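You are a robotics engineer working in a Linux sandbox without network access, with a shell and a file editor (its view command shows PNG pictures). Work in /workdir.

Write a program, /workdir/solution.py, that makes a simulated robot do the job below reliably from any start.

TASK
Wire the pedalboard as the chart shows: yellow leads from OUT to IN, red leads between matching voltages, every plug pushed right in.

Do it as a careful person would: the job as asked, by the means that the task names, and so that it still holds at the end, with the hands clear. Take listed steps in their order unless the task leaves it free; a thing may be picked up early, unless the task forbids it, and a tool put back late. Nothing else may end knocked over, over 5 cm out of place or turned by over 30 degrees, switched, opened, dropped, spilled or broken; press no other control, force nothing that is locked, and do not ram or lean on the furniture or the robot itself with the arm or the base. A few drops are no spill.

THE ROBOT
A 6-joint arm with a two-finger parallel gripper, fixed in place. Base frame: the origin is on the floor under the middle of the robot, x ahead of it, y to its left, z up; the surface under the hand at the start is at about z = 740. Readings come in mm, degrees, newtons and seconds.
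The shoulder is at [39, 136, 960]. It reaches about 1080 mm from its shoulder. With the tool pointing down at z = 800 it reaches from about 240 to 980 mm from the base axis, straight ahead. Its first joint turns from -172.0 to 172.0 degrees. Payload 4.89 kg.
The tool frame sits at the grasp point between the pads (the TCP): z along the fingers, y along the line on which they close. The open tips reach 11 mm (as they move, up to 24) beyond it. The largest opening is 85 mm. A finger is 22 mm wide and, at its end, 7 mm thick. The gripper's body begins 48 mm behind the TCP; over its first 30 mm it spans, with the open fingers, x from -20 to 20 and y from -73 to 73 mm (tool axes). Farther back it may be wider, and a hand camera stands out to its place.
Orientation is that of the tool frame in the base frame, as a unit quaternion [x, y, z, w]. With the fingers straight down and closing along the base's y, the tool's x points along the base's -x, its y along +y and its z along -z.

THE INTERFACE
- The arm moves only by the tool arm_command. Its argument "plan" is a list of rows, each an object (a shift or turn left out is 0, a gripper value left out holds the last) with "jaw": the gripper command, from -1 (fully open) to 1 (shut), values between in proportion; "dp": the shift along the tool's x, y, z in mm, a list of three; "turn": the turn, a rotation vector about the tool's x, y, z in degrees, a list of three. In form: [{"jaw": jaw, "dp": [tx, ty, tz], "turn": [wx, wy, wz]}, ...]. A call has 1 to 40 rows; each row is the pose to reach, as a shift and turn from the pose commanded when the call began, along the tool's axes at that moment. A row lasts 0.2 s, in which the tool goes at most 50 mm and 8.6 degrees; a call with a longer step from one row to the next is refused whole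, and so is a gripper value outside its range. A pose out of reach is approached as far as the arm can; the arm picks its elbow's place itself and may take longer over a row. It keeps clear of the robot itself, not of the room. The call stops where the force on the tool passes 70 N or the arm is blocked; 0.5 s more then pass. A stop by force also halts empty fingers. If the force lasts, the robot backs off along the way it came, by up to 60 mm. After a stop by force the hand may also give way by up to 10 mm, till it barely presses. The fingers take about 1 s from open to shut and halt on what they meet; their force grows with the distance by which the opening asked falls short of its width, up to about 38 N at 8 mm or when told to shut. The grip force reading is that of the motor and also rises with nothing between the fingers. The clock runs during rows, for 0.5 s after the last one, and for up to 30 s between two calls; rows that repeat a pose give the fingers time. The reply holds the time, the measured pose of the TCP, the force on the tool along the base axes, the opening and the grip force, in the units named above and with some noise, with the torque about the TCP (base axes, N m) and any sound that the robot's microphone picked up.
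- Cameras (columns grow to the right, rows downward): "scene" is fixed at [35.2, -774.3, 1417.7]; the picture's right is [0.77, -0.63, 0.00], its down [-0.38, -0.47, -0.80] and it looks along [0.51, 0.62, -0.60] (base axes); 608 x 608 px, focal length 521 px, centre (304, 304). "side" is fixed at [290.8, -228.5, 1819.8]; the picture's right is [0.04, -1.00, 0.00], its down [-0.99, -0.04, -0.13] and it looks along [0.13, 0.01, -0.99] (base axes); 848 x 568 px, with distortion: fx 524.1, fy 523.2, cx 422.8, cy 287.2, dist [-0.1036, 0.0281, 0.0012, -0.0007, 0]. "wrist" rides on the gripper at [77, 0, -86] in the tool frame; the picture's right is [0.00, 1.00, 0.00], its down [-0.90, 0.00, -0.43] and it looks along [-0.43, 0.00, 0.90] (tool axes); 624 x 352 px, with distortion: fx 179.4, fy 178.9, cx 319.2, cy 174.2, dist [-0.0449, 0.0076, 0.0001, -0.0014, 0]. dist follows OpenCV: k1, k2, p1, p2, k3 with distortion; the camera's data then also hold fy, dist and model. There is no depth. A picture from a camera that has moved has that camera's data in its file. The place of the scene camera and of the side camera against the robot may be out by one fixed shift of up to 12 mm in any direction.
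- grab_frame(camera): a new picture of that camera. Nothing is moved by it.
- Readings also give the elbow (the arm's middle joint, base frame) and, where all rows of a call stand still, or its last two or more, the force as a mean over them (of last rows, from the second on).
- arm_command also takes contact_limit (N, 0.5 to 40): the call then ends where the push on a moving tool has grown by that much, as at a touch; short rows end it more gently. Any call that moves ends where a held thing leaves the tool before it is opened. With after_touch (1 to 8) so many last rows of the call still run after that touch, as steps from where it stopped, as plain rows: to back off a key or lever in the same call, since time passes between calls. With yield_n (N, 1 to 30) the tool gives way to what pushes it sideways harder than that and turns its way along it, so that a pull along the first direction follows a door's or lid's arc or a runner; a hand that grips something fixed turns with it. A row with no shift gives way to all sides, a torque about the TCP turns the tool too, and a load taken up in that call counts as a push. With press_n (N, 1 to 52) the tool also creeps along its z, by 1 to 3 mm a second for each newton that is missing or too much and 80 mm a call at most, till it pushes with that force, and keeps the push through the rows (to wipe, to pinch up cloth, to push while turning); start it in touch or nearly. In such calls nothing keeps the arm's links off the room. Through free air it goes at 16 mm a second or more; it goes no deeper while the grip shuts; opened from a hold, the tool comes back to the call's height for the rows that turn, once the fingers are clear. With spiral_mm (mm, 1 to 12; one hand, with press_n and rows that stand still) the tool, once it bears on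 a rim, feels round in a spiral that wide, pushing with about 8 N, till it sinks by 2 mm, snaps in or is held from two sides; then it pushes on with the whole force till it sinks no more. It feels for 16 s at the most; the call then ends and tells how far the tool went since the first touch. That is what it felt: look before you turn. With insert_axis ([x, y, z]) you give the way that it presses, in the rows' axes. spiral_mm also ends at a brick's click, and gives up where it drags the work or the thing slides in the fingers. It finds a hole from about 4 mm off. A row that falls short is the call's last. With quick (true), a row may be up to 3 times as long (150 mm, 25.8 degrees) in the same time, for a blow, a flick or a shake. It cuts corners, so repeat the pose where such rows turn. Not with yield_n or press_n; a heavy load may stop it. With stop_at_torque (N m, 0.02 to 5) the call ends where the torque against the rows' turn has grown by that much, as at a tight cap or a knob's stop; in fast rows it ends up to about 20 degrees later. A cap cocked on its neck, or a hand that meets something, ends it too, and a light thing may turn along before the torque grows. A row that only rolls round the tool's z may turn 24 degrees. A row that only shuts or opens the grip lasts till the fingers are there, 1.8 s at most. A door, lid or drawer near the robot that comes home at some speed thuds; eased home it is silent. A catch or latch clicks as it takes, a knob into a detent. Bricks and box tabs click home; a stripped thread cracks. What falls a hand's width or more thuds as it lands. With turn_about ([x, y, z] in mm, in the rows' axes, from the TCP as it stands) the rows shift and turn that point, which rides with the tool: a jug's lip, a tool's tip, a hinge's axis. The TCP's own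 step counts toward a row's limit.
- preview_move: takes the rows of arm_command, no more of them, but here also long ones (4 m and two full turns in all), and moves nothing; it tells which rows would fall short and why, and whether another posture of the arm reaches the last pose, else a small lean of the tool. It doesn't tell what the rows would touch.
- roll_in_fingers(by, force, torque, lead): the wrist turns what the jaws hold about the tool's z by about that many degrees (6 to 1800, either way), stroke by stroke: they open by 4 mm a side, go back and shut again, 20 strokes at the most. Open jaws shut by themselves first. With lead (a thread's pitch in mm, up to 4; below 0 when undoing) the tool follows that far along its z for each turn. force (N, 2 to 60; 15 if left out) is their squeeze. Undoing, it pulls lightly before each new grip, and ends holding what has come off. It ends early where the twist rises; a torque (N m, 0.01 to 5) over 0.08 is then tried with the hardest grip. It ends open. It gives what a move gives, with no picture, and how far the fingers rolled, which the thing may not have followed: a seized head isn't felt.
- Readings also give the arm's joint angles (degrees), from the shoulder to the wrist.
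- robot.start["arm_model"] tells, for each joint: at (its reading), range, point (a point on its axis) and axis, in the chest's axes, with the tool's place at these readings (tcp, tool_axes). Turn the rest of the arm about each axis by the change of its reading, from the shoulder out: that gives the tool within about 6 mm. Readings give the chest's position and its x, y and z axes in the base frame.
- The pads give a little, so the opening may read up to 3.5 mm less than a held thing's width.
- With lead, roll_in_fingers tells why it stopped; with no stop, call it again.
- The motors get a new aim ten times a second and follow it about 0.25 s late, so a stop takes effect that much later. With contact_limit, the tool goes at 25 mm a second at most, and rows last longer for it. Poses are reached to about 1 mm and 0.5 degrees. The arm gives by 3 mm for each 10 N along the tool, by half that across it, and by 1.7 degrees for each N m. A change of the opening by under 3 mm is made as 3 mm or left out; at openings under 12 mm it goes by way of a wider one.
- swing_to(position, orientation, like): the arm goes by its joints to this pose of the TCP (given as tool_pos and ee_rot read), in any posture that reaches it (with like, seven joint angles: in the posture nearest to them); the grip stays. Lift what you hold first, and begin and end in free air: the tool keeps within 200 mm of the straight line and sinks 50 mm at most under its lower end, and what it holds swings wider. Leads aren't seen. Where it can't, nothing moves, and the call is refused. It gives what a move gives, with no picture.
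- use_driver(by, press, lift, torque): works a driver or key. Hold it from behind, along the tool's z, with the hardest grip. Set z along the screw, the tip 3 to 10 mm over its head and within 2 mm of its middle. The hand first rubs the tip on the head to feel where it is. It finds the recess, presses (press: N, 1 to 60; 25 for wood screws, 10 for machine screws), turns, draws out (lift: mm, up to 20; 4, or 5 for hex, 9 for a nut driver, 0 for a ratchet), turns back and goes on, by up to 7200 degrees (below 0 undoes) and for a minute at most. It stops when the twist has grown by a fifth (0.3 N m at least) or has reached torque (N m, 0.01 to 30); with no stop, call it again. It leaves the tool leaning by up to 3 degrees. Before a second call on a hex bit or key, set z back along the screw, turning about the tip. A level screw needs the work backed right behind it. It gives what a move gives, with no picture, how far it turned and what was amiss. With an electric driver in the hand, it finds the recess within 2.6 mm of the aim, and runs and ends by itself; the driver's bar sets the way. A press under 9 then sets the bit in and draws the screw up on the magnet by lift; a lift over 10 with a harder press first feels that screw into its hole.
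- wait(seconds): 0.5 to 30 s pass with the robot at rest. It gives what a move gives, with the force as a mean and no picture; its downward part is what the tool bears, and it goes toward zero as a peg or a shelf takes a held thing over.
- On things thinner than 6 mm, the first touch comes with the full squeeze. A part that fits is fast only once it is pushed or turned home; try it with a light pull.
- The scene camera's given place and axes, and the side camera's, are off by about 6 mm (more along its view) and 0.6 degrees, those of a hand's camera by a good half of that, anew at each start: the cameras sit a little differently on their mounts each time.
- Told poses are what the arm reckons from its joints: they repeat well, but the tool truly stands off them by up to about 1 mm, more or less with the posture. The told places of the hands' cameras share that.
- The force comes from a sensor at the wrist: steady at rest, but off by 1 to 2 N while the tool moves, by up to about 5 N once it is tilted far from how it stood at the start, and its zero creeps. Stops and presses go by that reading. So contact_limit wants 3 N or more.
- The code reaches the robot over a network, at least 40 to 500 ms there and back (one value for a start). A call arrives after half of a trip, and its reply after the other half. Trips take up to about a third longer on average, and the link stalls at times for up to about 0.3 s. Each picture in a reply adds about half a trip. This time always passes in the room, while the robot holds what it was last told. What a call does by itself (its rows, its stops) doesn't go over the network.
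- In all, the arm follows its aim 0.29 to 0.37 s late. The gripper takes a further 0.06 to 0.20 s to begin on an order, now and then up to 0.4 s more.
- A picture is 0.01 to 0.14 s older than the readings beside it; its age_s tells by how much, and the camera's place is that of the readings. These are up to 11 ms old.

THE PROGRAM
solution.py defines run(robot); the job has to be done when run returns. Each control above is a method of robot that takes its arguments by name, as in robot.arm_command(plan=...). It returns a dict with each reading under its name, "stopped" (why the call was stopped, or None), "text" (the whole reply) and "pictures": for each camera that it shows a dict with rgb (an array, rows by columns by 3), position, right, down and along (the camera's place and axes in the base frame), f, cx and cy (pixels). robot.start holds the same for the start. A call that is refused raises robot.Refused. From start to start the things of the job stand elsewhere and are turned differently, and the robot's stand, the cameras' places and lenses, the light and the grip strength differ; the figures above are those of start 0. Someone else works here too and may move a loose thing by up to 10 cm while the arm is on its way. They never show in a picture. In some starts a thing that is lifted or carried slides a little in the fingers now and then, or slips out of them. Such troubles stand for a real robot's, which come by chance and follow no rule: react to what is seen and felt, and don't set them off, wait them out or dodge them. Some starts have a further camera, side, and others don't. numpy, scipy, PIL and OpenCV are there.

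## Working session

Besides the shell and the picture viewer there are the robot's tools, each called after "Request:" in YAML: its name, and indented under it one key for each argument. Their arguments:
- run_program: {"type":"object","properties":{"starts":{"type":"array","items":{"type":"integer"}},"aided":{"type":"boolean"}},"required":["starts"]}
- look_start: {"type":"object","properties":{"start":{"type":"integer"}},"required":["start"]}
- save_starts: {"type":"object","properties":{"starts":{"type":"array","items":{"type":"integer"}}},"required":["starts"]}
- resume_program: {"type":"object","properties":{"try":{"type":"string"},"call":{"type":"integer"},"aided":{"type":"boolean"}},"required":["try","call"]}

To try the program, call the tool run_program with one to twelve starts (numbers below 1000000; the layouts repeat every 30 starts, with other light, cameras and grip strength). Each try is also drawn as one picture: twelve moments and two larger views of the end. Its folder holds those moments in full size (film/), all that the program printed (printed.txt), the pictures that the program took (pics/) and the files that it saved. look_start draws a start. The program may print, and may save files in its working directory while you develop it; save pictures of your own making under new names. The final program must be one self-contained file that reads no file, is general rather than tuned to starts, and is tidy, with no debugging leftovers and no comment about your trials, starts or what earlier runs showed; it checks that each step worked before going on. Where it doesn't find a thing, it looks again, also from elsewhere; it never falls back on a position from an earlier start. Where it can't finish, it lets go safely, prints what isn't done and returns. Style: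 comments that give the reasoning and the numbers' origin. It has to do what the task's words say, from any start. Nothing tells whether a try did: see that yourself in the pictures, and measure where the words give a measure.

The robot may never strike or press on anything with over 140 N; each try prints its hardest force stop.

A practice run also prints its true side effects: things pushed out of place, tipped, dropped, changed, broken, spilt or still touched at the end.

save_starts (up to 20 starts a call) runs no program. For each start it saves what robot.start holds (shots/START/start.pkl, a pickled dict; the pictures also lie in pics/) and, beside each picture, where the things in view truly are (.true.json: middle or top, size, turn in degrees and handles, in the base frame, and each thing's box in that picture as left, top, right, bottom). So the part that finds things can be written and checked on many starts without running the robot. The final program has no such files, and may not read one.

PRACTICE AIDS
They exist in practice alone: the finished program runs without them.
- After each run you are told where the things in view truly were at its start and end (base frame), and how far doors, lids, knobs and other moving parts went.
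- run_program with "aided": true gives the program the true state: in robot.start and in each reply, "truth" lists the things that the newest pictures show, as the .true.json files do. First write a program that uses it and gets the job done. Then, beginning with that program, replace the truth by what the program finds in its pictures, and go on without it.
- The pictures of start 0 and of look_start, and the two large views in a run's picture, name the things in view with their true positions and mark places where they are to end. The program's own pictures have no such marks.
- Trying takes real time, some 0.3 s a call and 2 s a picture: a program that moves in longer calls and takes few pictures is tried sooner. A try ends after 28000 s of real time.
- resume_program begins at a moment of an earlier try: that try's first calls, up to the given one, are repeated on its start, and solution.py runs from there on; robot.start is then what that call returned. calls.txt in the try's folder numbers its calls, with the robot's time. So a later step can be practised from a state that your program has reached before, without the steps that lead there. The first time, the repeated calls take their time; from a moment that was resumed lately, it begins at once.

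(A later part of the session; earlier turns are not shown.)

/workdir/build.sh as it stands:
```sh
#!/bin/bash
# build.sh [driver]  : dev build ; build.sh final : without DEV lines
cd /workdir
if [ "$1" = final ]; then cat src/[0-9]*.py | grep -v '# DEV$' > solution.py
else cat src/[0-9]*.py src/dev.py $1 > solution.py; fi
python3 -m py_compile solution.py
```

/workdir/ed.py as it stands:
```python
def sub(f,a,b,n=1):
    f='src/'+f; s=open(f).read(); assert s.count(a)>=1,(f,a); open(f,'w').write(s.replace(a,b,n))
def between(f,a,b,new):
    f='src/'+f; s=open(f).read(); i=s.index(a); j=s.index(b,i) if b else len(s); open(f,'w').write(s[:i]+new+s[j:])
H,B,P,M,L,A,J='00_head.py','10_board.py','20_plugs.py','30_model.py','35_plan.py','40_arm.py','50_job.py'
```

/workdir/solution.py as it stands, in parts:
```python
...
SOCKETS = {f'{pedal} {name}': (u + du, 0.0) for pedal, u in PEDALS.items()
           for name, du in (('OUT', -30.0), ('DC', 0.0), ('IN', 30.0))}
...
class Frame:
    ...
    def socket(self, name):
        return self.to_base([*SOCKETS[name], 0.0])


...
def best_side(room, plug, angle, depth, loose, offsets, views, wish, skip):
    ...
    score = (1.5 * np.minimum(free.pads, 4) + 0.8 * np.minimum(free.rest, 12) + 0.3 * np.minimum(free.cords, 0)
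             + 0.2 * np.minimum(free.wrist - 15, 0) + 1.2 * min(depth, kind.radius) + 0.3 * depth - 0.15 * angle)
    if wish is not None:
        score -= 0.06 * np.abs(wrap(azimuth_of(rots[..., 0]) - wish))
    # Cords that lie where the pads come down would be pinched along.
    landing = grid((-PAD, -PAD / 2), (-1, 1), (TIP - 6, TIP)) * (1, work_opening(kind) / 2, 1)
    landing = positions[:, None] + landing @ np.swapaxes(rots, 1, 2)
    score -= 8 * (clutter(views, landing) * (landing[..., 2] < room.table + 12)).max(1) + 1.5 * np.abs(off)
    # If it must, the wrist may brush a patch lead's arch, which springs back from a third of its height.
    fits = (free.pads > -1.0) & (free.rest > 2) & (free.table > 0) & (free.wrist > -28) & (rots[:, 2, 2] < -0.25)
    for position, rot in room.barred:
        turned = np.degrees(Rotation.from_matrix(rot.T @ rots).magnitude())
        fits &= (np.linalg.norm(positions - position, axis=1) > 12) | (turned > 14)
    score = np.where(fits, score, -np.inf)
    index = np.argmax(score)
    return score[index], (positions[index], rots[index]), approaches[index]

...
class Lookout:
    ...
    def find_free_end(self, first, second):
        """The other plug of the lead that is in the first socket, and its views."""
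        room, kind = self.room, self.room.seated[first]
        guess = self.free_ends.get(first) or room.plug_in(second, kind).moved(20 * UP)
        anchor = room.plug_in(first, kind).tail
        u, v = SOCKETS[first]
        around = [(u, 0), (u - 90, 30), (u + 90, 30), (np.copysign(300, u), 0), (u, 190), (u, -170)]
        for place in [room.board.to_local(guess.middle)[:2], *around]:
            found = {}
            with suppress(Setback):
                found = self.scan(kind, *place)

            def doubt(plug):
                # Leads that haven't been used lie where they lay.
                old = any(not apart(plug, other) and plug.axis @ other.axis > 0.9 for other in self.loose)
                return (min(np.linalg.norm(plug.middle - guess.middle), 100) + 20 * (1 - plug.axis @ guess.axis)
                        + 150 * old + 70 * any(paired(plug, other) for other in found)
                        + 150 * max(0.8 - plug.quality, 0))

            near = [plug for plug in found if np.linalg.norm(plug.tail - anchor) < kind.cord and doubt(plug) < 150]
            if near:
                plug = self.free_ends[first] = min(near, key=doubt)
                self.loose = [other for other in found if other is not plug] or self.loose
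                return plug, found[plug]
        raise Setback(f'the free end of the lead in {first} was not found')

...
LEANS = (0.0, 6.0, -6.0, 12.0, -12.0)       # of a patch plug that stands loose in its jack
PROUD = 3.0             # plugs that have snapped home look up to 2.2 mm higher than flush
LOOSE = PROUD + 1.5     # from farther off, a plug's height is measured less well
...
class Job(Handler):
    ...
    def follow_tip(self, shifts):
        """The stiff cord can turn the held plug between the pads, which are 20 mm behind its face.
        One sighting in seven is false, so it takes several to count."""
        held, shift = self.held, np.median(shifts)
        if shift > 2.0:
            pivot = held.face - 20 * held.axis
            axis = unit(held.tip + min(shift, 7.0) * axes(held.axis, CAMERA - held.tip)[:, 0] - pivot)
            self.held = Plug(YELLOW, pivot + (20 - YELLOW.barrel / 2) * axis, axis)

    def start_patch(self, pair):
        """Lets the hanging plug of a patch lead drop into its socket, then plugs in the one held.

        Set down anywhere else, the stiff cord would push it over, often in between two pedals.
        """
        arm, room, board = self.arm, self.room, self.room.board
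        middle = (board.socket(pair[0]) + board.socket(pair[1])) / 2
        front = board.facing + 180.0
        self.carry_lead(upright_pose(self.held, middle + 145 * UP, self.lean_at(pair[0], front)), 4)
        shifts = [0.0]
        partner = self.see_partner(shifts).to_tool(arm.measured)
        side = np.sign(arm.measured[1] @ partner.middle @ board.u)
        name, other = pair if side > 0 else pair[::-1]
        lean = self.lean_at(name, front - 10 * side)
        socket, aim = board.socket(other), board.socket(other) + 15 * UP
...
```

```bash
cd /workdir && cp -r src src_v13b 2>/dev/null; python3 - <<'EOF'
from ed import *
sub(J,"        u, v = SOCKETS[first]\n        around","        u = SOCKETS[first][0]\n        around")
sub(J,"""        arm, room, board = self.arm, self.room, self.room.board
        middle = (board.socket(pair[0])""","""        arm, board = self.arm, self.room.board
        middle = (board.socket(pair[0])""")
sub(J,"One sighting in seven is false, so it takes several to count.","A sighting of the shiny pin can be false, so it takes several to count.")
sub(J,"# plugs that have snapped home look up to 2.2 mm higher than flush","# the camera's error can make a flush plug look up to 2.2 mm higher")
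sub(P if False else L,"# If it must, the wrist may brush a patch lead's arch, which springs back from a third of its height.","# If it must, the wrist may brush the top third of a patch lead's arch, which bends aside.")
EOF
./build.sh final && python3 lint.py | head -20 && sed -n 1,340p solution.py
```

```text
unused top []
unused methods Kind []
unused methods Frame []
unused methods View []
unused methods Plug []
unused methods Posture []
unused methods Room []
unused methods Setback []
unused methods Caught []
unused methods Arm []
unused methods Lookout []
unused methods Handler []
unused methods Job []
unused attrs set()
undefined []
long []
['    return np.stack([(r - g) / total, (g - b) / total, 0.15 * np.log(total)], -1)', "        print(f'Nothing is wired: {setback}.')", "        print(f'Stopped: {trouble}.')", "        print(f'Not done: the lead between {first} and {second}.')", "        print('All seven leads are plugged in.')"]
19 # The things. Sizes are measured in calibrated pictures of the hand camera.
22 # table to the tops of the pedals and of the battery pack
23 # the black plate under them
"""Wire the pedalboard: three yellow patch leads and four red power leads.

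Lengths are in mm and angles in degrees. Board coordinates have their origin in the middle of the
pedals' row of sockets, u to the right along that row, v to the back and the third axis up.
"""
import itertools
from collections import namedtuple
from contextlib import suppress
from dataclasses import dataclass, replace

import cv2
import numpy as np
from scipy.optimize import least_squares
from scipy.spatial.transform import Rotation

UP = np.array([0.0, 0.0, 1.0])

# ---------------------------------------------------------------------------------------------
# The things. Sizes are measured in calibrated pictures of the hand camera.
# ---------------------------------------------------------------------------------------------
TABLE_Z = 740.0
BOARD_HEIGHT = 65.5             # table to the tops of the pedals and of the battery pack
PLATE_HEIGHT = 20.5             # the black plate under them
PEDALS = {'ECHO': -158.4, 'TREMOLO': -52.8, 'DRIVE': 52.8, 'FUZZ': 158.4}     # u of each middle
OUTLETS = {'18V': -90.0, '15V': -30.0, '12V': 30.0, '9V': 90.0}
OUTLET_V = 77.0
SOCKETS = {f'{pedal} {name}': (u + du, 0.0) for pedal, u in PEDALS.items()
           for name, du in (('OUT', -30.0), ('DC', 0.0), ('IN', 30.0))}
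SOCKETS.update({name: (u, OUTLET_V) for name, u in OUTLETS.items()})

# What the chart shows, in the order of work. The patch leads come first, as the limp power leads
# could cover their jacks. The outlets are filled from the left, as the hand leans over those to
# the right. Of each power lead, the socket from which its free end lies handiest comes first.
PATCHES = [('ECHO IN', 'TREMOLO OUT'), ('TREMOLO IN', 'DRIVE OUT'), ('DRIVE IN', 'FUZZ OUT')]
FEEDS = [('18V', 'DRIVE DC'), ('15V', 'TREMOLO DC'), ('ECHO DC', '12V'), ('9V', 'FUZZ DC')]

CHART_HALF_WIDTH, CHART_LENGTH, CHART_LEAN = 210.0, 297.0, 30.0      # an A3 card, leaning back

RGB = {'blue': (40, 85, 180), 'orange': (225, 120, 35), 'green': (60, 145, 55),
       'red': (190, 35, 35), 'grey': (175, 178, 182), 'black': (45, 45, 48),
       'wood': (190, 165, 120), 'white': (200, 198, 192)}
PEDAL_COLOURS = ('blue', 'orange', 'green', 'red')


@dataclass(frozen=True)
class Kind:
    """A kind of lead. Each plug is a metal pin, a coloured barrel and a black boot, in a line."""
    colour: str
    radius: float
    barrel: float
    pin: float
    boot: float
    cord: float
    hang: float     # how far below the TCP the other plug ends when one is held up


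YELLOW = Kind('yellow', 7.0, 30.0, 30.0, 10.0, 185.0, 125.0)
RED = Kind('red', 6.0, 26.0, 10.0, 10.0, 290.0, 275.0)


def unit(v):
    v = np.asarray(v, float)
    return v / np.maximum(np.linalg.norm(v, axis=-1, keepdims=True), 1e-9)


def heading(azimuth):
    """The level direction at this angle from the base's x."""
    a = np.radians(azimuth)
    return np.stack([np.cos(a), np.sin(a), np.zeros_like(a)], -1)


def azimuth_of(v):
    return np.degrees(np.arctan2(v[..., 1], v[..., 0]))


def wrap(angle):
    return (angle + 180.0) % 360.0 - 180.0


def axes(z, x):
    """The right-handed frame with this z, and its x as near as can be to the one given."""
    z = unit(z)
    x = unit(x - np.sum(x * z, -1, keepdims=True) * z)
    return np.stack([x, np.cross(z, x), z], -1)


def grid(*ranges):
    return np.array(list(itertools.product(*ranges)), float)


class Frame:
    """An upright frame (the board's or the chart's); facing is the azimuth of its v."""

    def __init__(self, origin, facing):
        self.origin, self.facing = np.array(origin, float), float(facing)
        self.u, self.v = heading(facing - 90.0), heading(facing)
        self.rot = np.stack([self.u, self.v, UP], 1)

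    def to_base(self, points):
        return np.asarray(points, float) @ self.rot.T + self.origin

    def to_local(self, points):
        return (np.asarray(points, float) - self.origin) @ self.rot

    def socket(self, name):
        return self.to_base([*SOCKETS[name], 0.0])


# ---------------------------------------------------------------------------------------------
# Pictures, and finding the board and the chart in them.
# ---------------------------------------------------------------------------------------------
class View:
    """A picture with its camera. correction: a shift and a turn of the camera in its own axes.

    hand is the tool's pose and the fingers' opening, if the camera rides on it.
    """

    def __init__(self, picture, hand=None, correction=np.zeros(6), gains=1.0):
        self.rgb = np.asarray(picture['rgb'], np.float32)
        self.hand, self.gains = hand, gains
        self.focal = np.array([picture['f'], picture.get('fy', picture['f'])])
        self.centre = np.array([picture['cx'], picture['cy']])
        self.dist = picture.get('dist', np.zeros(5))
        self.told_position = np.array(picture['position'], float)
        told = np.stack([picture['right'], picture['down'], picture['along']], 1)
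        self.told_rot = Rotation.from_matrix(told).as_matrix()
        self.cache = {}
        self.correct(correction)

    def correct(self, correction):
        self.position = self.told_position + self.told_rot @ correction[:3]
        self.rot = self.told_rot @ Rotation.from_rotvec(correction[3:], degrees=True).as_matrix()

    def project(self, points):
        """Pixels of points in the base frame; far outside the picture if they are behind it."""
        local = (np.asarray(points) - self.position) @ self.rot
        depth = np.maximum(local[..., 2], 1.0)
        x, y = local[..., 0] / depth, local[..., 1] / depth
        k1, k2, p1, p2, k3 = self.dist
        r2 = np.minimum(x * x + y * y, 6.0)
        gain = 1 + r2 * (k1 + r2 * (k2 + r2 * k3))
        xd = x * gain + 2 * p1 * x * y + p2 * (r2 + 2 * x * x)
        yd = y * gain + p1 * (r2 + 2 * y * y) + 2 * p2 * x * y
        return np.stack([xd, yd], -1) * self.focal + self.centre

    def shows(self, pixels):
        """Which pixels are in the picture, and not behind the fingers or the palm."""
        col, row = pixels[..., 0], pixels[..., 1]
        height, width = self.rgb.shape[:2]
        inside = (col > 1) & (col < width - 2) & (row > 1) & (row < height - 2)
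        if self.hand is not None:
            (position, rot), opening = self.hand
            corners = [(PAD, side * opening / 2, tip_reach(opening)) for side in (-1, 1)]
            left, right = self.project(position + corners @ rot.T)
            down = row - min(left[1], right[1]) + 4
            aside = np.abs(col - (left[0] + right[0]) / 2) - (right[0] - left[0]) / 2
            # Each finger widens from its tip, faster from its knuckle on; then comes the palm.
            finger = 14 + (0.3 + opening / 400) * down + 2.2 * np.maximum(down - 40 + opening / 12, 0)
            inside &= (down < 0) | (aside > finger) | (aside < 0) & (down < 85)
        return inside


def sample(image, pixels):
    """Bilinear values of an image at pixels given in an array of any shape."""
    flat = np.clip(pixels.reshape(-1, 2), -9, 9999).astype(np.float32)
    count, width = len(flat), min(max(len(flat), 1), 4096)      # remap wants sides under 32767
    flat = np.pad(flat, ((0, -count % width), (0, 0))).reshape(-1, width, 2)
    values = cv2.remap(image, flat, None, cv2.INTER_LINEAR, borderMode=cv2.BORDER_REPLICATE)
    return values.reshape((-1,) + image.shape[2:])[:count].reshape(pixels.shape[:-1] + image.shape[2:])


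def tints(rgb):
    """Two opponent colours and a little of the brightness: hardly changed by light or glare."""
    r, g, b = np.moveaxis(np.asarray(rgb, np.float32), -1, 0)
    total = r + g + b + 60
    return np.stack([(r - g) / total, (g - b) / total, 0.15 * np.log(total)], -1)


def board_pattern():
    """Points on and round the board, and their colours."""
    spots = []
    for u, colour in zip(PEDALS.values(), PEDAL_COLOURS):
        spots += [((u + du, v, 0), colour) for du in (-34, 0, 34) for v in (-92, -60, -32, 8)]
    spots += [((u, v, 0), 'grey') for u in (-120, -60, 0, 60, 120) for v in (52, 85)]
    plate = PLATE_HEIGHT - BOARD_HEIGHT
    spots += [((u, v, plate), 'black') for u in (-200, -170, 170, 200) for v in (65, 90)]
    spots += [((u, v, -BOARD_HEIGHT), 'wood') for u, v in
              [(-260, 80), (260, 80), (-190, 125), (-190, -135), (0, -135), (190, -135)]]
    return np.array([p for p, _ in spots], float), tints([RGB[c] for _, c in spots])


def chart_pattern():
    """Points on the chart, given across it and up its slope, and their colours."""
    spots = []
    for u, colour in zip((-141, -47, 47, 141), PEDAL_COLOURS):
        spots += [((u + du, s), colour) for du in (-30, 0, 30) for s in (68, 100, 136)]
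    spots += [((u, s), 'white') for u in (-198, 198) for s in (20, 100, 180, 240)]
    spots += [((u, s), 'white') for u in (-140, -47, 47, 140) for s in (35, 185)]
    lean = np.radians(CHART_LEAN)
    points = [(u, s * np.sin(lean), s * np.cos(lean)) for (u, s), _ in spots]
    return np.array(points), tints([RGB[c] for _, c in spots])


def pattern_match(views, pattern, poses, z, blur):
    """How well the pattern fits at each pose (x, y, facing): correlations, summed over views."""
    points, wanted = pattern
    u, v = heading(poses[:, 2] - 90.0), heading(poses[:, 2])
    places = points[:, :1] * u[:, None] + points[:, 1:2] * v[:, None]
    places[..., :2] += poses[:, None, :2]
    places[..., 2] = z + points[:, 2]
    total = np.zeros(len(poses))
    for view in views:
        distance = np.linalg.norm(places[len(poses) // 2].mean(0) - view.position)
        image = tints(cv2.GaussianBlur(view.rgb, (0, 0), max(0.7, blur * view.focal[0] / distance)))
        pixels = view.project(places)
        weight = view.shows(pixels)[..., None].astype(np.float32)
        count = weight.sum(1, keepdims=True) + 1e-6
        seen = sample(image, pixels)
        seen = (seen - (seen * weight).sum(1, keepdims=True) / count) * weight
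        model = (wanted - (wanted * weight).sum(1, keepdims=True) / count) * weight
        scale = np.sqrt(((seen ** 2).sum((1, 2)) + 0.3) * (wanted.var(0).sum() * len(wanted)))
        total += (seen * model).sum((1, 2)) / scale
    return total


def find_pattern(views, pattern, z, xs, ys, facings):
    """The best pose of a pattern in a coarse grid of poses, refined twice; and how well it fits."""
    poses = grid(xs, ys, facings)
    step = np.array([xs[1] - xs[0], ys[1] - ys[0], facings[1] - facings[0]], float)
    for _ in range(3):
        parts = np.array_split(poses, 1 + len(poses) // 4000)
        scores = np.concatenate([pattern_match(views, pattern, part, z, max(step[0] / 4, 2.0))
                                 for part in parts])
        best = poses[np.argmax(scores)]
        step = step / 3
        poses = best + grid(*[range(-3, 4)] * 3) * step
    quality = max(pattern_match([view], pattern, best[None], z, 2.0)[0] for view in views)
    return Frame([best[0], best[1], z], best[2]), quality


def find_board(views):
    """Searches all of the table that the arm can work on."""
    return find_pattern(views, board_pattern(), TABLE_Z + BOARD_HEIGHT, np.arange(380, 921, 24),
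                        np.arange(-560, 441, 24), np.arange(-40, 41, 10))


def find_chart(views, board):
    """The chart stands somewhere behind the board."""
    x, y = board.origin[:2]
    return find_pattern(views, chart_pattern(), TABLE_Z, np.arange(x + 70, x + 480, 24),
                        np.arange(y - 500, y + 400, 24), np.arange(-40, 41, 10))


def spot_sockets(view, board, names, reach):
    """Pixels of the open sockets within reach (mm) of their expected places: {name: pixel}.

    The surroundings of each socket are redrawn as if seen from above, where it is a dark disc
    (in a bright ring, if it is a jack) that a template finds to a fraction of a pixel.
    """
    cell, half = 0.5, 14
    span = half + int(reach / cell)
    steps = np.arange(-span, span + 1) * cell
    across, along = np.meshgrid(steps, steps)
    radius = np.hypot(across, along)[span - half:span + half + 1, span - half:span + half + 1]
    template = np.clip((radius - 3.3) / 2 + 0.5, 0, 1).astype(np.float32)
    grey = view.rgb.max(-1)
    found = {}
    for name in names:
        middle = board.socket(name)
        sight = unit(view.position - middle)
        pixels = view.project(middle + across[..., None] * board.u + along[..., None] * board.v)
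        if sight[2] < 0.55 or not view.shows(pixels).all():      # too slanted, or hidden
            continue
        match = cv2.matchTemplate(sample(grey, pixels), template, cv2.TM_CCOEFF_NORMED)
        row, col = np.unravel_index(np.argmax(match), match.shape)
        if match[row, col] < 0.6 or min(row, col) < 1 or max(row, col) > len(match) - 2:
            continue
        offset = []
        for index, (a, b, c) in ((col, match[row, col - 1:col + 2]), (row, match[row - 1:row + 2, col])):
            offset.append((index + 0.5 * (a - c) / min(a - 2 * b + c, -1e-6) + half - span) * cell)
        found[name] = view.project(middle + offset[0] * board.u + offset[1] * board.v)
    return found


def follow_board(views, guess, names):
    """The board's pose by these open sockets, from a guess that is less than 8 mm off, and how many
    sightings agree with it. Only sockets that are far apart tell how it is turned."""
    sightings = [(name, pixel, view) for view in views
                 for name, pixel in spot_sockets(view, guess, names, 8).items()]
    if not sightings or np.ptp([SOCKETS[name][0] for name, _, _ in sightings]) < 150:
        return guess, 0

    def frame(values):
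        return Frame([*values[:2], guess.origin[2]], values[2])

    def misfit(values):
        return np.concatenate([view.project(frame(values).socket(name)) - pixel for name, pixel, view in sightings])

    fit = least_squares(misfit, [*guess.origin[:2], guess.facing], loss='soft_l1', f_scale=0.5)
    return frame(fit.x), np.sum(np.linalg.norm(fit.fun.reshape(-1, 2), axis=1) < 1.2)


Calibration = namedtuple('Calibration', 'board correction sightings misfit')


def calibrate(views, rough):
    """The board's pose and the hand camera's mounting error together, from the sockets in views.

    A fit reaches 11 mm, and from afar the board may seem twice that off, so nine are begun.
    """
    fits = [fit_sockets(views, Frame(rough.origin + shift, rough.facing))
            for shift in grid((0, -14, 14), (0, -14, 14), (0,))]
    return max(fits, key=lambda fit: fit.sightings - 20 * fit.misfit)


def fit_sockets(views, board):
    guess = np.concatenate([board.origin, [board.facing], np.zeros(6)])
    prior = np.array([3.0, 3.0, 3.0, 0.5, 0.5, 0.5]) / 0.3      # its usual size, per pixel of noise
    for view in views:
        view.correct(guess[4:])
    for reach in (11, 5, 3):
        sightings = [spot_sockets(view, board, SOCKETS, reach) for view in views]

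        def misfit(values):
            frame, errors = Frame(values[:3], values[3]), [values[4:] / prior]
            for view, found in zip(views, sightings):
                view.correct(values[4:])
                if found:
                    places = np.array([frame.socket(name) for name in found])
                    errors.append((view.project(places) - list(found.values())).ravel())
            return np.concatenate(errors)

        guess = least_squares(misfit, guess, loss='soft_l1', f_scale=0.5).x
        errors = np.abs(misfit(guess)[6:])
        board = Frame(guess[:3], guess[3])
    return Calibration(board, guess[4:], len(errors) // 2, np.median(errors) if len(errors) else np.inf)


# ---------------------------------------------------------------------------------------------
# Finding plugs.
```

```bash
cd /workdir && sed -n 340,780p solution.py
```

```text
# Finding plugs.
# ---------------------------------------------------------------------------------------------
@dataclass(eq=False)
class Plug:
    """middle is the middle of the barrel, axis points to the pin."""
    kind: Kind
    middle: np.ndarray
    axis: np.ndarray
    quality: float = 1.0

    @property
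    def face(self):
        return self.middle + self.kind.barrel / 2 * self.axis

    @property
    def tip(self):
        return self.face + self.kind.pin * self.axis

    @property
    def boot(self):
        return self.middle - (self.kind.barrel + self.kind.boot) / 2 * self.axis

    @property
    def tail(self):
        return self.middle - (self.kind.barrel / 2 + self.kind.boot) * self.axis

    def moved(self, by):
        return Plug(self.kind, self.middle + by, self.axis, self.quality)

    def to_base(self, pose):
        return Plug(self.kind, pose[0] + pose[1] @ self.middle, pose[1] @ self.axis, self.quality)

    def to_tool(self, pose):
        return Plug(self.kind, (self.middle - pose[0]) @ pose[1], self.axis @ pose[1], self.quality)


def apart(plug, other):
    """Whether these are two plugs, and not two sightings of one."""
    return np.linalg.norm(plug.middle - other.middle) > 10 and np.linalg.norm(plug.boot - other.boot) > 5


def paired(plug, other):
    """Whether these lie as the two plugs of a lead that hasn't been touched: level, 42 mm apart."""
    offset = other.middle - plug.middle
    return abs(np.linalg.norm(offset) - 42) < 5 and abs(offset @ plug.axis) < 10 and plug.axis @ other.axis > 0.97


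def white_balance(views, board):
    """Gains that take a camera's colour cast off, judged by the bare table round the board."""
    spots = board.to_base(grid(np.arange(-380, 381, 20), np.arange(-130, 180, 20), [-BOARD_HEIGHT]))
    spots = spots[box_distance(board.to_local(spots), (0, 0, -BOARD_HEIGHT), (240, 130, 1)) > 0]
    colours = []
    for view in views:
        pixels = view.project(spots)
        colours.append(sample(view.rgb, pixels[view.shows(pixels)]))
    colours = np.concatenate(colours) + 1.0
    wood = np.median(colours / colours[:, 1:2], 0)
    return (np.array(RGB['wood']) / RGB['wood'][1] / wood).astype(np.float32)


def ramp(values, low, high):
    return np.clip((values - low) / (high - low), 0, 1)


def colour_map(view, kind):
    """For each pixel: how much it has the lead's colour, and how much the boot's (both 0 to 1).

    Ratios are used, so that shade doesn't matter. Each ramp runs from what the table or the
    orange pedal give to what the lead gives.
    """
    if kind not in view.cache:
        r, g, b = np.moveaxis(view.rgb * view.gains, -1, 0)
        bright = np.maximum(np.maximum(r, g), b)
        scale = bright + 12
        if kind is YELLOW:
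            colour = ramp((np.minimum(r, g) - b) / scale, 0.30, 0.54) * ramp(g / (r + 1), 0.62, 0.72)
        else:
            colour = ramp((r - np.maximum(g, b)) / scale, 0.22, 0.55) * ramp((g - b) / scale, 0.32, 0.22)
        around = cv2.GaussianBlur(cv2.dilate(bright, np.ones((9, 9))), (0, 0), 3)
        dark = ramp(bright / (around + 1), 0.7, 0.35) * (1 - colour)
        view.cache[kind] = np.stack([colour, dark], -1).astype(np.float32)
    return view.cache[kind]


def plug_quality(views, kind, middles, directions):
    """How much like a plug the pictures look at these poses: about 1 for a real one.

    The barrel has to be coloured and the strips beside it and past its ends not, and the boot
    and the cord's start have to be where they belong. On one side it may touch another plug.
    """
    half, r = kind.barrel / 2, kind.radius
    barrel = grid(np.linspace(-half + 3, half - 3, 5), (-0.55 * r, 0, 0.55 * r))
    left, right = (grid(np.linspace(-half + 2, half - 2, 4), (aside,)) for aside in (-r - 2.5, r + 2.5))
    ends = grid((-half - 5, half + 5), (-0.7 * r, 0, 0.7 * r))
    boot = grid((-half - 5, -half - 7.5), (0,))
    cord = grid((-half - kind.boot - 3, -half - kind.boot - 6), (0,))
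    parts = [barrel, left, right, ends, boot, cord]
    spots, splits = np.concatenate(parts), np.cumsum([len(part) for part in parts[:-1]])
    total, count, worst = 0.0, 0, 9.0
    for view in views:
        across = unit(np.cross(directions, middles - view.position))
        pixels = view.project(middles[..., None, :] + spots[:, :1] * directions[..., None, :]
                              + spots[:, 1:] * across[..., None, :])
        inner, *sides, past, black, thin = (part.mean(-2) for part in
                                            np.split(sample(colour_map(view, kind), pixels), splits, -2))
        beside = 0.75 * np.minimum(*sides) + 0.25 * np.maximum(*sides)
        score = (0.7 * (inner[..., 0] - beside[..., 0] - 0.7 * past[..., 0])
                 + inner[..., 0] * (0.2 * black[..., 1] + 0.15 * thin[..., 0]))
        shown = view.shows(pixels[..., :len(barrel), :]).all(-1)
        total, count = total + score * shown, count + shown
        worst = np.minimum(worst, np.where(shown, score, 9.0))
    return np.where(count >= min(len(views), 2), 0.7 * total / np.maximum(count, 1) + 0.3 * worst, 0.0)


def pixel_rays(view, pixels):
    """Unit rays through pixels, in the base frame."""
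    matrix = np.array([[view.focal[0], 0, view.centre[0]], [0, view.focal[1], view.centre[1]], [0, 0, 1]])
    flat = cv2.undistortPoints(pixels.reshape(-1, 1, 2).astype(float), matrix, np.asarray(view.dist))[:, 0]
    return unit(np.column_stack([flat, np.ones(len(flat))])) @ view.rot.T


def outline_misfit(plug, view, rays, seen):
    """The barrel and the boot, drawn with soft edges along these rays, less what is seen there."""
    kind, offset = plug.kind, plug.middle - view.position
    cosine = rays @ plug.axis
    sine = np.sqrt(np.maximum(1 - cosine ** 2, 0.02))
    aside = np.abs(np.cross(rays, plug.axis) @ offset) / sine       # from the axis to each ray
    along = (cosine * (rays @ offset) - offset @ plug.axis) / sine ** 2
    soft = 2.5 * np.linalg.norm(offset) / view.focal[0]             # edges are 2.5 pixels wide

    def cylinder(middle, half, radius):
        bulge = np.sqrt(np.maximum(radius ** 2 - aside ** 2, 0)) * np.abs(cosine)
        past_end = (np.abs(along - middle) - half) * sine - bulge
        return ramp(radius - aside, -soft / 2, soft / 2) * ramp(-past_end, -soft / 2, soft / 2)

    barrel = cylinder(0.0, kind.barrel / 2, kind.radius)
    boot = cylinder(-(kind.barrel + kind.boot) / 2, kind.boot / 2, 0.55 * kind.radius) * (1 - barrel)
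    return np.concatenate([barrel - seen[:, 0], 0.4 * (boot - seen[:, 1])])


def fit_plug(views, plug, moves, turns, stiffness=0.02):
    """Fits a plug to its outline, moving it only along the moves and turning it toward the turns."""
    kind, data = plug.kind, []
    for view in views:
        ends = view.project(np.array([plug.face, plug.tail]))
        reach = (kind.radius + 5) * view.focal[0] / np.linalg.norm(plug.middle - view.position) * 1.3
        low, high = (ends.min(0) - reach).astype(int), (ends.max(0) + reach).astype(int)
        if view.shows(view.project(plug.middle)) and (high - low).max() < 250:
            pixels = np.stack(np.meshgrid(*map(np.arange, low, high)), -1).reshape(-1, 2).astype(float)
            pixels = pixels[(segment_distance(pixels, *ends) < reach) & view.shows(pixels)]
            data.append((view, pixel_rays(view, pixels), sample(colour_map(view, kind), pixels)))
    if not data:
        return Plug(kind, plug.middle, plug.axis, 0.0)

    def posed(values):      # a turn is counted as mm at 20 mm from the middle
        return Plug(kind, plug.middle + values[:len(moves)] @ moves,
                    unit(plug.axis + values[len(moves):] @ turns / 20.0))

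    def misfit(values):
        return np.concatenate([outline_misfit(posed(values), *d) for d in data] + [stiffness * values])

    fitted = posed(least_squares(lambda x: misfit(x - 10), np.full(len(moves) + len(turns), 10.0),
                                 diff_step=0.01, xtol=1e-3, ftol=1e-4, max_nfev=20).x - 10)
    fitted.quality = float(plug_quality(views, kind, fitted.middle, fitted.axis))
    return fitted


def fit_free(views, plug):
    across = axes(plug.axis, np.array([0.6, 0.48, 0.64])).T[:2]
    return fit_plug(views, plug, np.eye(3), across)


def fit_lying(views, plug):
    return fit_plug(views, plug, np.eye(3)[:2], unit(np.cross(plug.axis, UP))[None])


def barrel_outline(view, plug):
    """Pixels on a barrel's outline, as seen from its cord's side, and the way outward at each."""
    half, radius = plug.kind.barrel / 2, plug.kind.radius
    frame = axes(plug.axis, view.position - plug.middle)
    sides = grid((-87, 87), np.linspace(4 - half, half - 4, 8))       # angle round it, place along it
    rims = np.concatenate([grid((-45, -30, -15, 15, 30, 45), (half,)), grid((115, 125, 235, 245), (-half,))])

    def pixels_of(spots):
        return view.project(plug.middle + (radius * heading(spots[:, 0]) + spots[:, 1:] * UP) @ frame.T)

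    pixels = pixels_of(np.concatenate([sides, rims]))
    normals = unit((pixels_of(np.concatenate([sides + (0, 0.1), rims + (1, 0)])) - pixels)[:, ::-1] * (1, -1))
    return pixels, normals * np.sign(np.sum(normals * (pixels - view.project(plug.middle)), 1))[:, None]


def fit_hanging(view, plug):
    """A hanging plug from one view. Its size tells its distance, so its edges are measured finely:
    each from how the colour passes from inside to outside, which blur doesn't shift."""
    across = axes(plug.axis, view.position - plug.middle).T[:2]
    toward = unit((view.position - plug.middle) * (1, 1, 0))
    steps, values = np.linspace(-3, 3, 25), np.zeros(5)

    def posed(values):
        return Plug(plug.kind, plug.middle + values[:3], unit(plug.axis + values[3:] @ across / 20), plug.quality)

    for _ in range(4):
        pixels, normals = barrel_outline(view, posed(values))
        profile = sample(view.rgb, pixels[:, None] + steps[:, None] * normals[:, None])
        outside = profile[:, -4:].mean(1)
        contrast = profile[:, :4].mean(1) - outside
        inside = np.sum((profile.mean(1) - outside) * contrast, 1) / (np.sum(contrast ** 2, 1) + 1)
        edges = pixels + normals * ((inside - 0.5) * 6.25 + 0.18)[:, None]      # 0.18: its dim border
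        weights = np.minimum(np.linalg.norm(contrast, axis=1) / 100, 1) * view.shows(pixels)

        def misfit(values):     # it hardly leans toward the camera or away from it
            errors = np.sum((barrel_outline(view, posed(values))[0] - edges) * normals, 1)
            return np.append(weights * errors, 10 * posed(values).axis @ toward)

        values = least_squares(misfit, values, loss='soft_l1', f_scale=0.3).x
    return posed(values)


def blob_response(views, kind, points):
    """How much there is a blob of the colour, as thick as a barrel, at each point in all views."""
    response, count = np.full(len(points), 9.0), 0
    for view in views:
        pixels = view.project(points)
        shown = view.shows(pixels)
        if shown.any():
            size = kind.radius * view.focal[0] / np.median(np.linalg.norm(points[shown] - view.position, axis=1))
            colour = colour_map(view, kind)[..., 0]
            blobs = cv2.GaussianBlur(colour, (0, 0), 0.8 * size) - cv2.GaussianBlur(colour, (0, 0), 3 * size)
            response = np.where(shown, np.minimum(response, sample(blobs, pixels)), response)
            count = count + shown
    return np.where(count >= min(len(views), 2), response, 0.0)


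def find_plugs(views, kind, points, lying, most=12):
    """The plugs whose barrels are near any of the points, the clearest first.

    If they are taken to be lying on the table, one view will do; otherwise it takes two.
    """
    if lying:       # the blob of two plugs that touch has its peak between them
        directions, nudges = heading(np.arange(0.0, 360.0, 10.0)), box_points((-8, -8, 0), (8, 8, 0), 2)
    else:
        index = np.arange(240) + 0.5        # evenly over the sphere, on a golden-angle spiral
        height = 1 - index / 120
        directions = heading(137.508 * index) * np.sqrt(1 - height ** 2)[:, None] + height[:, None] * UP
        nudges = np.concatenate([np.zeros((1, 3)), 3.5 * np.eye(3), -3.5 * np.eye(3)])
    response = blob_response(views, kind, points)
    points, response = points[response > 0.2], response[response > 0.2]
    plugs = []
    for _ in range(3 * most):
        if not len(points) or len(plugs) >= most:
            break
        peak = points[np.argmax(response)]
        middles, tried = np.broadcast_arrays((peak + nudges)[:, None], directions[None])
        scores = plug_quality(views, kind, middles, tried)
        for other in plugs:
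            scores[segment_distance(middles, other.face, other.tail) < 1.5 * kind.radius] = 0.0
        best = np.unravel_index(np.argmax(scores), scores.shape)
        spent = np.linalg.norm(points - peak, axis=1) < 11
        if scores[best] > 0.35:
            rough = Plug(kind, middles[best], tried[best], scores[best])
            plug = (fit_lying if lying else fit_free)(views, rough)
            if lying and plug.quality < rough.quality - 0.04:       # its outline has run into a neighbour's
                plug = rough
            if plug.quality > 0.5 and all(apart(plug, other) for other in plugs):
                plugs.append(plug)
                spent = segment_distance(points, plug.face, plug.tail) < kind.radius + 3
        points, response = points[~spent], response[~spent]
    return sorted(plugs, key=lambda p: -p.quality)


def axial_offset(view, plug, reach=14.0):
    """How much farther along its axis a plug is than was thought; None if it isn't there.

    The step from the barrel to the black boot shows on their centre line against any background.
    """
    kind, half = plug.kind, plug.kind.barrel / 2
    sight = view.position - (plug.middle - half * plug.axis)
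    frame = axes(plug.axis, sight)
    rim = kind.radius if sight @ plug.axis > 0 else 0.65 * kind.radius    # from behind: the boot's
    step, boot, barrel = 0.25, 20, 32           # 5 mm of the boot and 8 mm of the barrel are compared
    offsets = np.arange(-reach - boot * step, reach + barrel * step, step)
    local = grid((rim,), (-1.2, 0, 1.2), offsets - half).reshape(3, -1, 3)
    pixels = view.project(plug.middle + local @ frame.T)
    r, g, b = (sample(view.rgb, pixels) * view.gains).mean(0).T
    strength = np.minimum(r, g) - b if kind is YELLOW else r - np.maximum(g, b)
    colour = sample(colour_map(view, kind), pixels)[..., 0].mean(0)
    bright = np.maximum(r, g)
    best = None
    for i in range(boot, len(offsets) - barrel):
        behind, ahead = slice(i - boot, i - 4), slice(i + 4, i + barrel)
        if (colour[ahead].mean() > 0.6 and strength[behind].mean() < 0.45 * strength[ahead].mean()
                and bright[behind].mean() < 0.6 * bright[ahead].mean() and view.shows(pixels[1, i])):
            rise = strength[i:i + 6].mean() - strength[i - 6:i].mean()
            if best is None or rise > best[0]:
                best = rise, offsets[i] - step / 2


def tip_shift(view, plug):
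    """How far a patch plug's tip is nearer the camera than was thought, by where its pin seems to end.

    The pin is a mirror, so it is told only by being unlike the strips on its two sides.
    """
    frame = axes(plug.axis, view.position - plug.tip)
    across, offsets = np.array([-5.5, -2, -1, 0, 1, 2, 5.5]), np.arange(-16, 14.1, 0.25)
    strips = sample(view.rgb, view.project(plug.tip + grid((0,), across, offsets).reshape(7, -1, 3) @ frame.T))
    behind = strips[0] + (across[1:-1, None, None] + 5.5) / 11 * (strips[-1] - strips[0])
    unlike = np.linalg.norm(strips[1:-1] - behind, axis=-1).mean(0)
    end = max(range(20, len(offsets) - 16), key=lambda i: unlike[i - 20:i].mean() - unlike[i:i + 16].mean())
    out, _, along = (view.position - plug.tip) @ frame
    return offsets[end] * out / -along - 3.2        # 3.2: the pin's radius


def clutter(views, points):
    """For each point: how much of a lead, of either colour, the views show there (0 to 1)."""
    most = np.zeros(points.shape[:-1])
    for view in views:
        pixels = view.project(points)
        for kind in (YELLOW, RED):
            most = np.maximum(most, sample(colour_map(view, kind), pixels)[..., 0] * view.shows(pixels))
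    return most


def bare(views, points):
    """For each point: 1 if the last view that shows it has bare table there, 0 if not, else 0.5."""
    result = np.full(points.shape[:-1], 0.5)
    for view in views:
        pixels = view.project(points)
        unlike = np.abs(tints(sample(view.rgb, pixels) * view.gains) - tints(RGB['wood']))[..., :2].max(-1)
        result = np.where(view.shows(pixels), ramp(unlike, 0.07, 0.04), result)
    return result


def box_points(low, high, step):
    ranges = [np.arange(a, b + 0.1, step) for a, b in zip(low, high)]
    return np.stack(np.meshgrid(*ranges, indexing='ij'), -1).reshape(-1, 3)


# ---------------------------------------------------------------------------------------------
# The arm and the room as shapes, to plan with. Poses are (position, rotation matrix), also stacked.
# ---------------------------------------------------------------------------------------------
# Link lengths, from the joint axes in robot.start['arm_model'].
SHOULDER = np.array([60.0, 0.0, 960.0])
UPPER_ARM, FOREARM, FOREARM_SIDE, WRIST_SIDE, WRIST_LINK, HAND = 425.0, 392.0, 7.0, 134.0, 100.0, 242.0

TIP = 24.0                      # the nearly shut fingers reach this far past the TCP
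PAD = 11.0                      # half of a finger's width
OPEN = 85.0
CAMERA = np.array([77.0, 0.0, -86.0])
TOOL_DOWN = np.diag([1.0, -1.0, -1.0])


def hand_rotation(azimuth, pitch, tilt=0.0):
    """The camera on the side azimuth; the fingers swung from straight down toward it by pitch."""
    angles = np.stack(np.broadcast_arrays(azimuth, tilt, -np.asarray(pitch, float)), -1)
    return Rotation.from_euler('ZXY', angles, degrees=True).as_matrix() @ TOOL_DOWN


class Posture:
    """The arm's elbow-up posture for tool poses, and whether it can take them with room to spare."""

    def __init__(self, position, rot):
        z = rot[..., 2]
        self.wrist = position - HAND * z
        reach = self.wrist - SHOULDER
        radius = np.maximum(np.hypot(reach[..., 0], reach[..., 1]), WRIST_SIDE + 1)
        self.pan = azimuth_of(reach) - np.degrees(np.arcsin(WRIST_SIDE / radius))
        out, side = heading(self.pan), heading(self.pan + 90.0)
        link = unit(np.cross(z, side))
        self.roll = np.degrees(np.arctan2(np.sum(np.cross(-link, rot[..., 0]) * z, -1),
                                          np.sum(-link * rot[..., 0], -1)))
        self.knuckle = self.wrist - WRIST_LINK * link
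        self.forearm_end = self.knuckle - (WRIST_SIDE - FOREARM_SIDE) * side
        ahead, above = np.sum((self.knuckle - SHOULDER) * out, -1), self.knuckle[..., 2] - SHOULDER[2]
        self.span = span = np.hypot(ahead, above)
        cosine = (UPPER_ARM ** 2 + span ** 2 - FOREARM ** 2) / (2 * UPPER_ARM * span)
        rise = np.arctan2(above, ahead) + np.arccos(np.clip(cosine, -1, 1))
        self.elbow = (SHOULDER + FOREARM_SIDE * side
                      + UPPER_ARM * (np.cos(rise)[..., None] * out + np.sin(rise)[..., None] * UP))
        # Folded tighter than 185 mm the wrist meets the shoulder; 817 mm is the stretched arm.
        self.possible = ((span > 185) & (span < 800) & (ahead > 120) & (np.abs(self.roll) < 171)
                         & (np.abs(np.sum(z * side, -1)) < 0.94))

    def balls(self):
        """Centres and radii of balls round the wrist's housings and the forearm."""
        forearm = self.elbow - self.forearm_end
        centres = [self.knuckle, (self.knuckle + self.forearm_end) / 2, (self.knuckle + self.wrist) / 2]
        centres += [self.forearm_end + share * forearm for share in (0.0, 0.2, 0.45)]
        return np.stack(centres, -2), np.array([62.0, 48.0, 48.0, 62.0, 45.0, 45.0])


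def tip_reach(opening):
    """The fingers move on an arc: wide open they reach 11 mm past the TCP."""
    return TIP - 13.0 * (max(opening - 10.0, 0.0) / 75.0) ** 2


def hand_balls(opening):
    """Balls (x, y, z, radius) that make up the hand in the tool frame; the first 24 are the pads."""
    tip, gap = tip_reach(opening), opening / 2
    balls = [(x, s * (gap + 3.5), tip - back, 3.5)
             for s in (-1, 1) for x in (-7.5, 0, 7.5) for back in (3.5, 11, 19, 27)]
    for s in (-1, 1):
        for x in (-1, 1):
            balls += [(5 * x, s * (gap + 8), tip - 38, 8), (6 * x, s * (gap + 14), tip - 52, 13),
                      (7 * x, s * (0.3 * opening + 32), -45, 13),
                      (5 * x, s * (0.12 * opening + 47), -66, 15)]
        balls += [(0, 22 * s, -66, 20), (-47, 7 * s, -103, 19), (-47, 7 * s, -122, 19)]   # palm, box
    balls += [(0, 0, z, 40) for z in (-105, -130, -160, -195)] + [(0, 0, -242, 50), (0, 0, -265, 48)]
    balls += [(82, 0, -97, 21), (64, 0, -117, 12), (48, 0, -134, 12)]                 # camera, stalk
    return np.array(balls, float)


def segment_distance(points, start, end):
    along = end - start
    share = np.clip((points - start) @ along / (along @ along + 1e-9), 0, 1)
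    return np.linalg.norm(points - start - share[..., None] * along, axis=-1)


def box_distance(points, middle, half):
    out = np.abs(points - middle) - half
    return np.linalg.norm(np.maximum(out, 0), axis=-1) + np.minimum(out.max(-1), 0)


Clearance = namedtuple('Clearance', 'pads rest table cords wrist')


class Room:
    """What the arm has to keep clear of."""

    def __init__(self, board, chart):
        self.board, self.chart = board, chart
        self.seated = {}        # socket name: the kind of plug that is home in it
        self.barred = []        # poses short of which the hand has met something unforeseen

    @property
    def table(self):
        return self.board.origin[2] - BOARD_HEIGHT

    def plug_in(self, name, kind):
        """A plug as it stands when it is home in this socket."""
        return Plug(kind, self.board.socket(name) + kind.barrel / 2 * UP, -UP)
```

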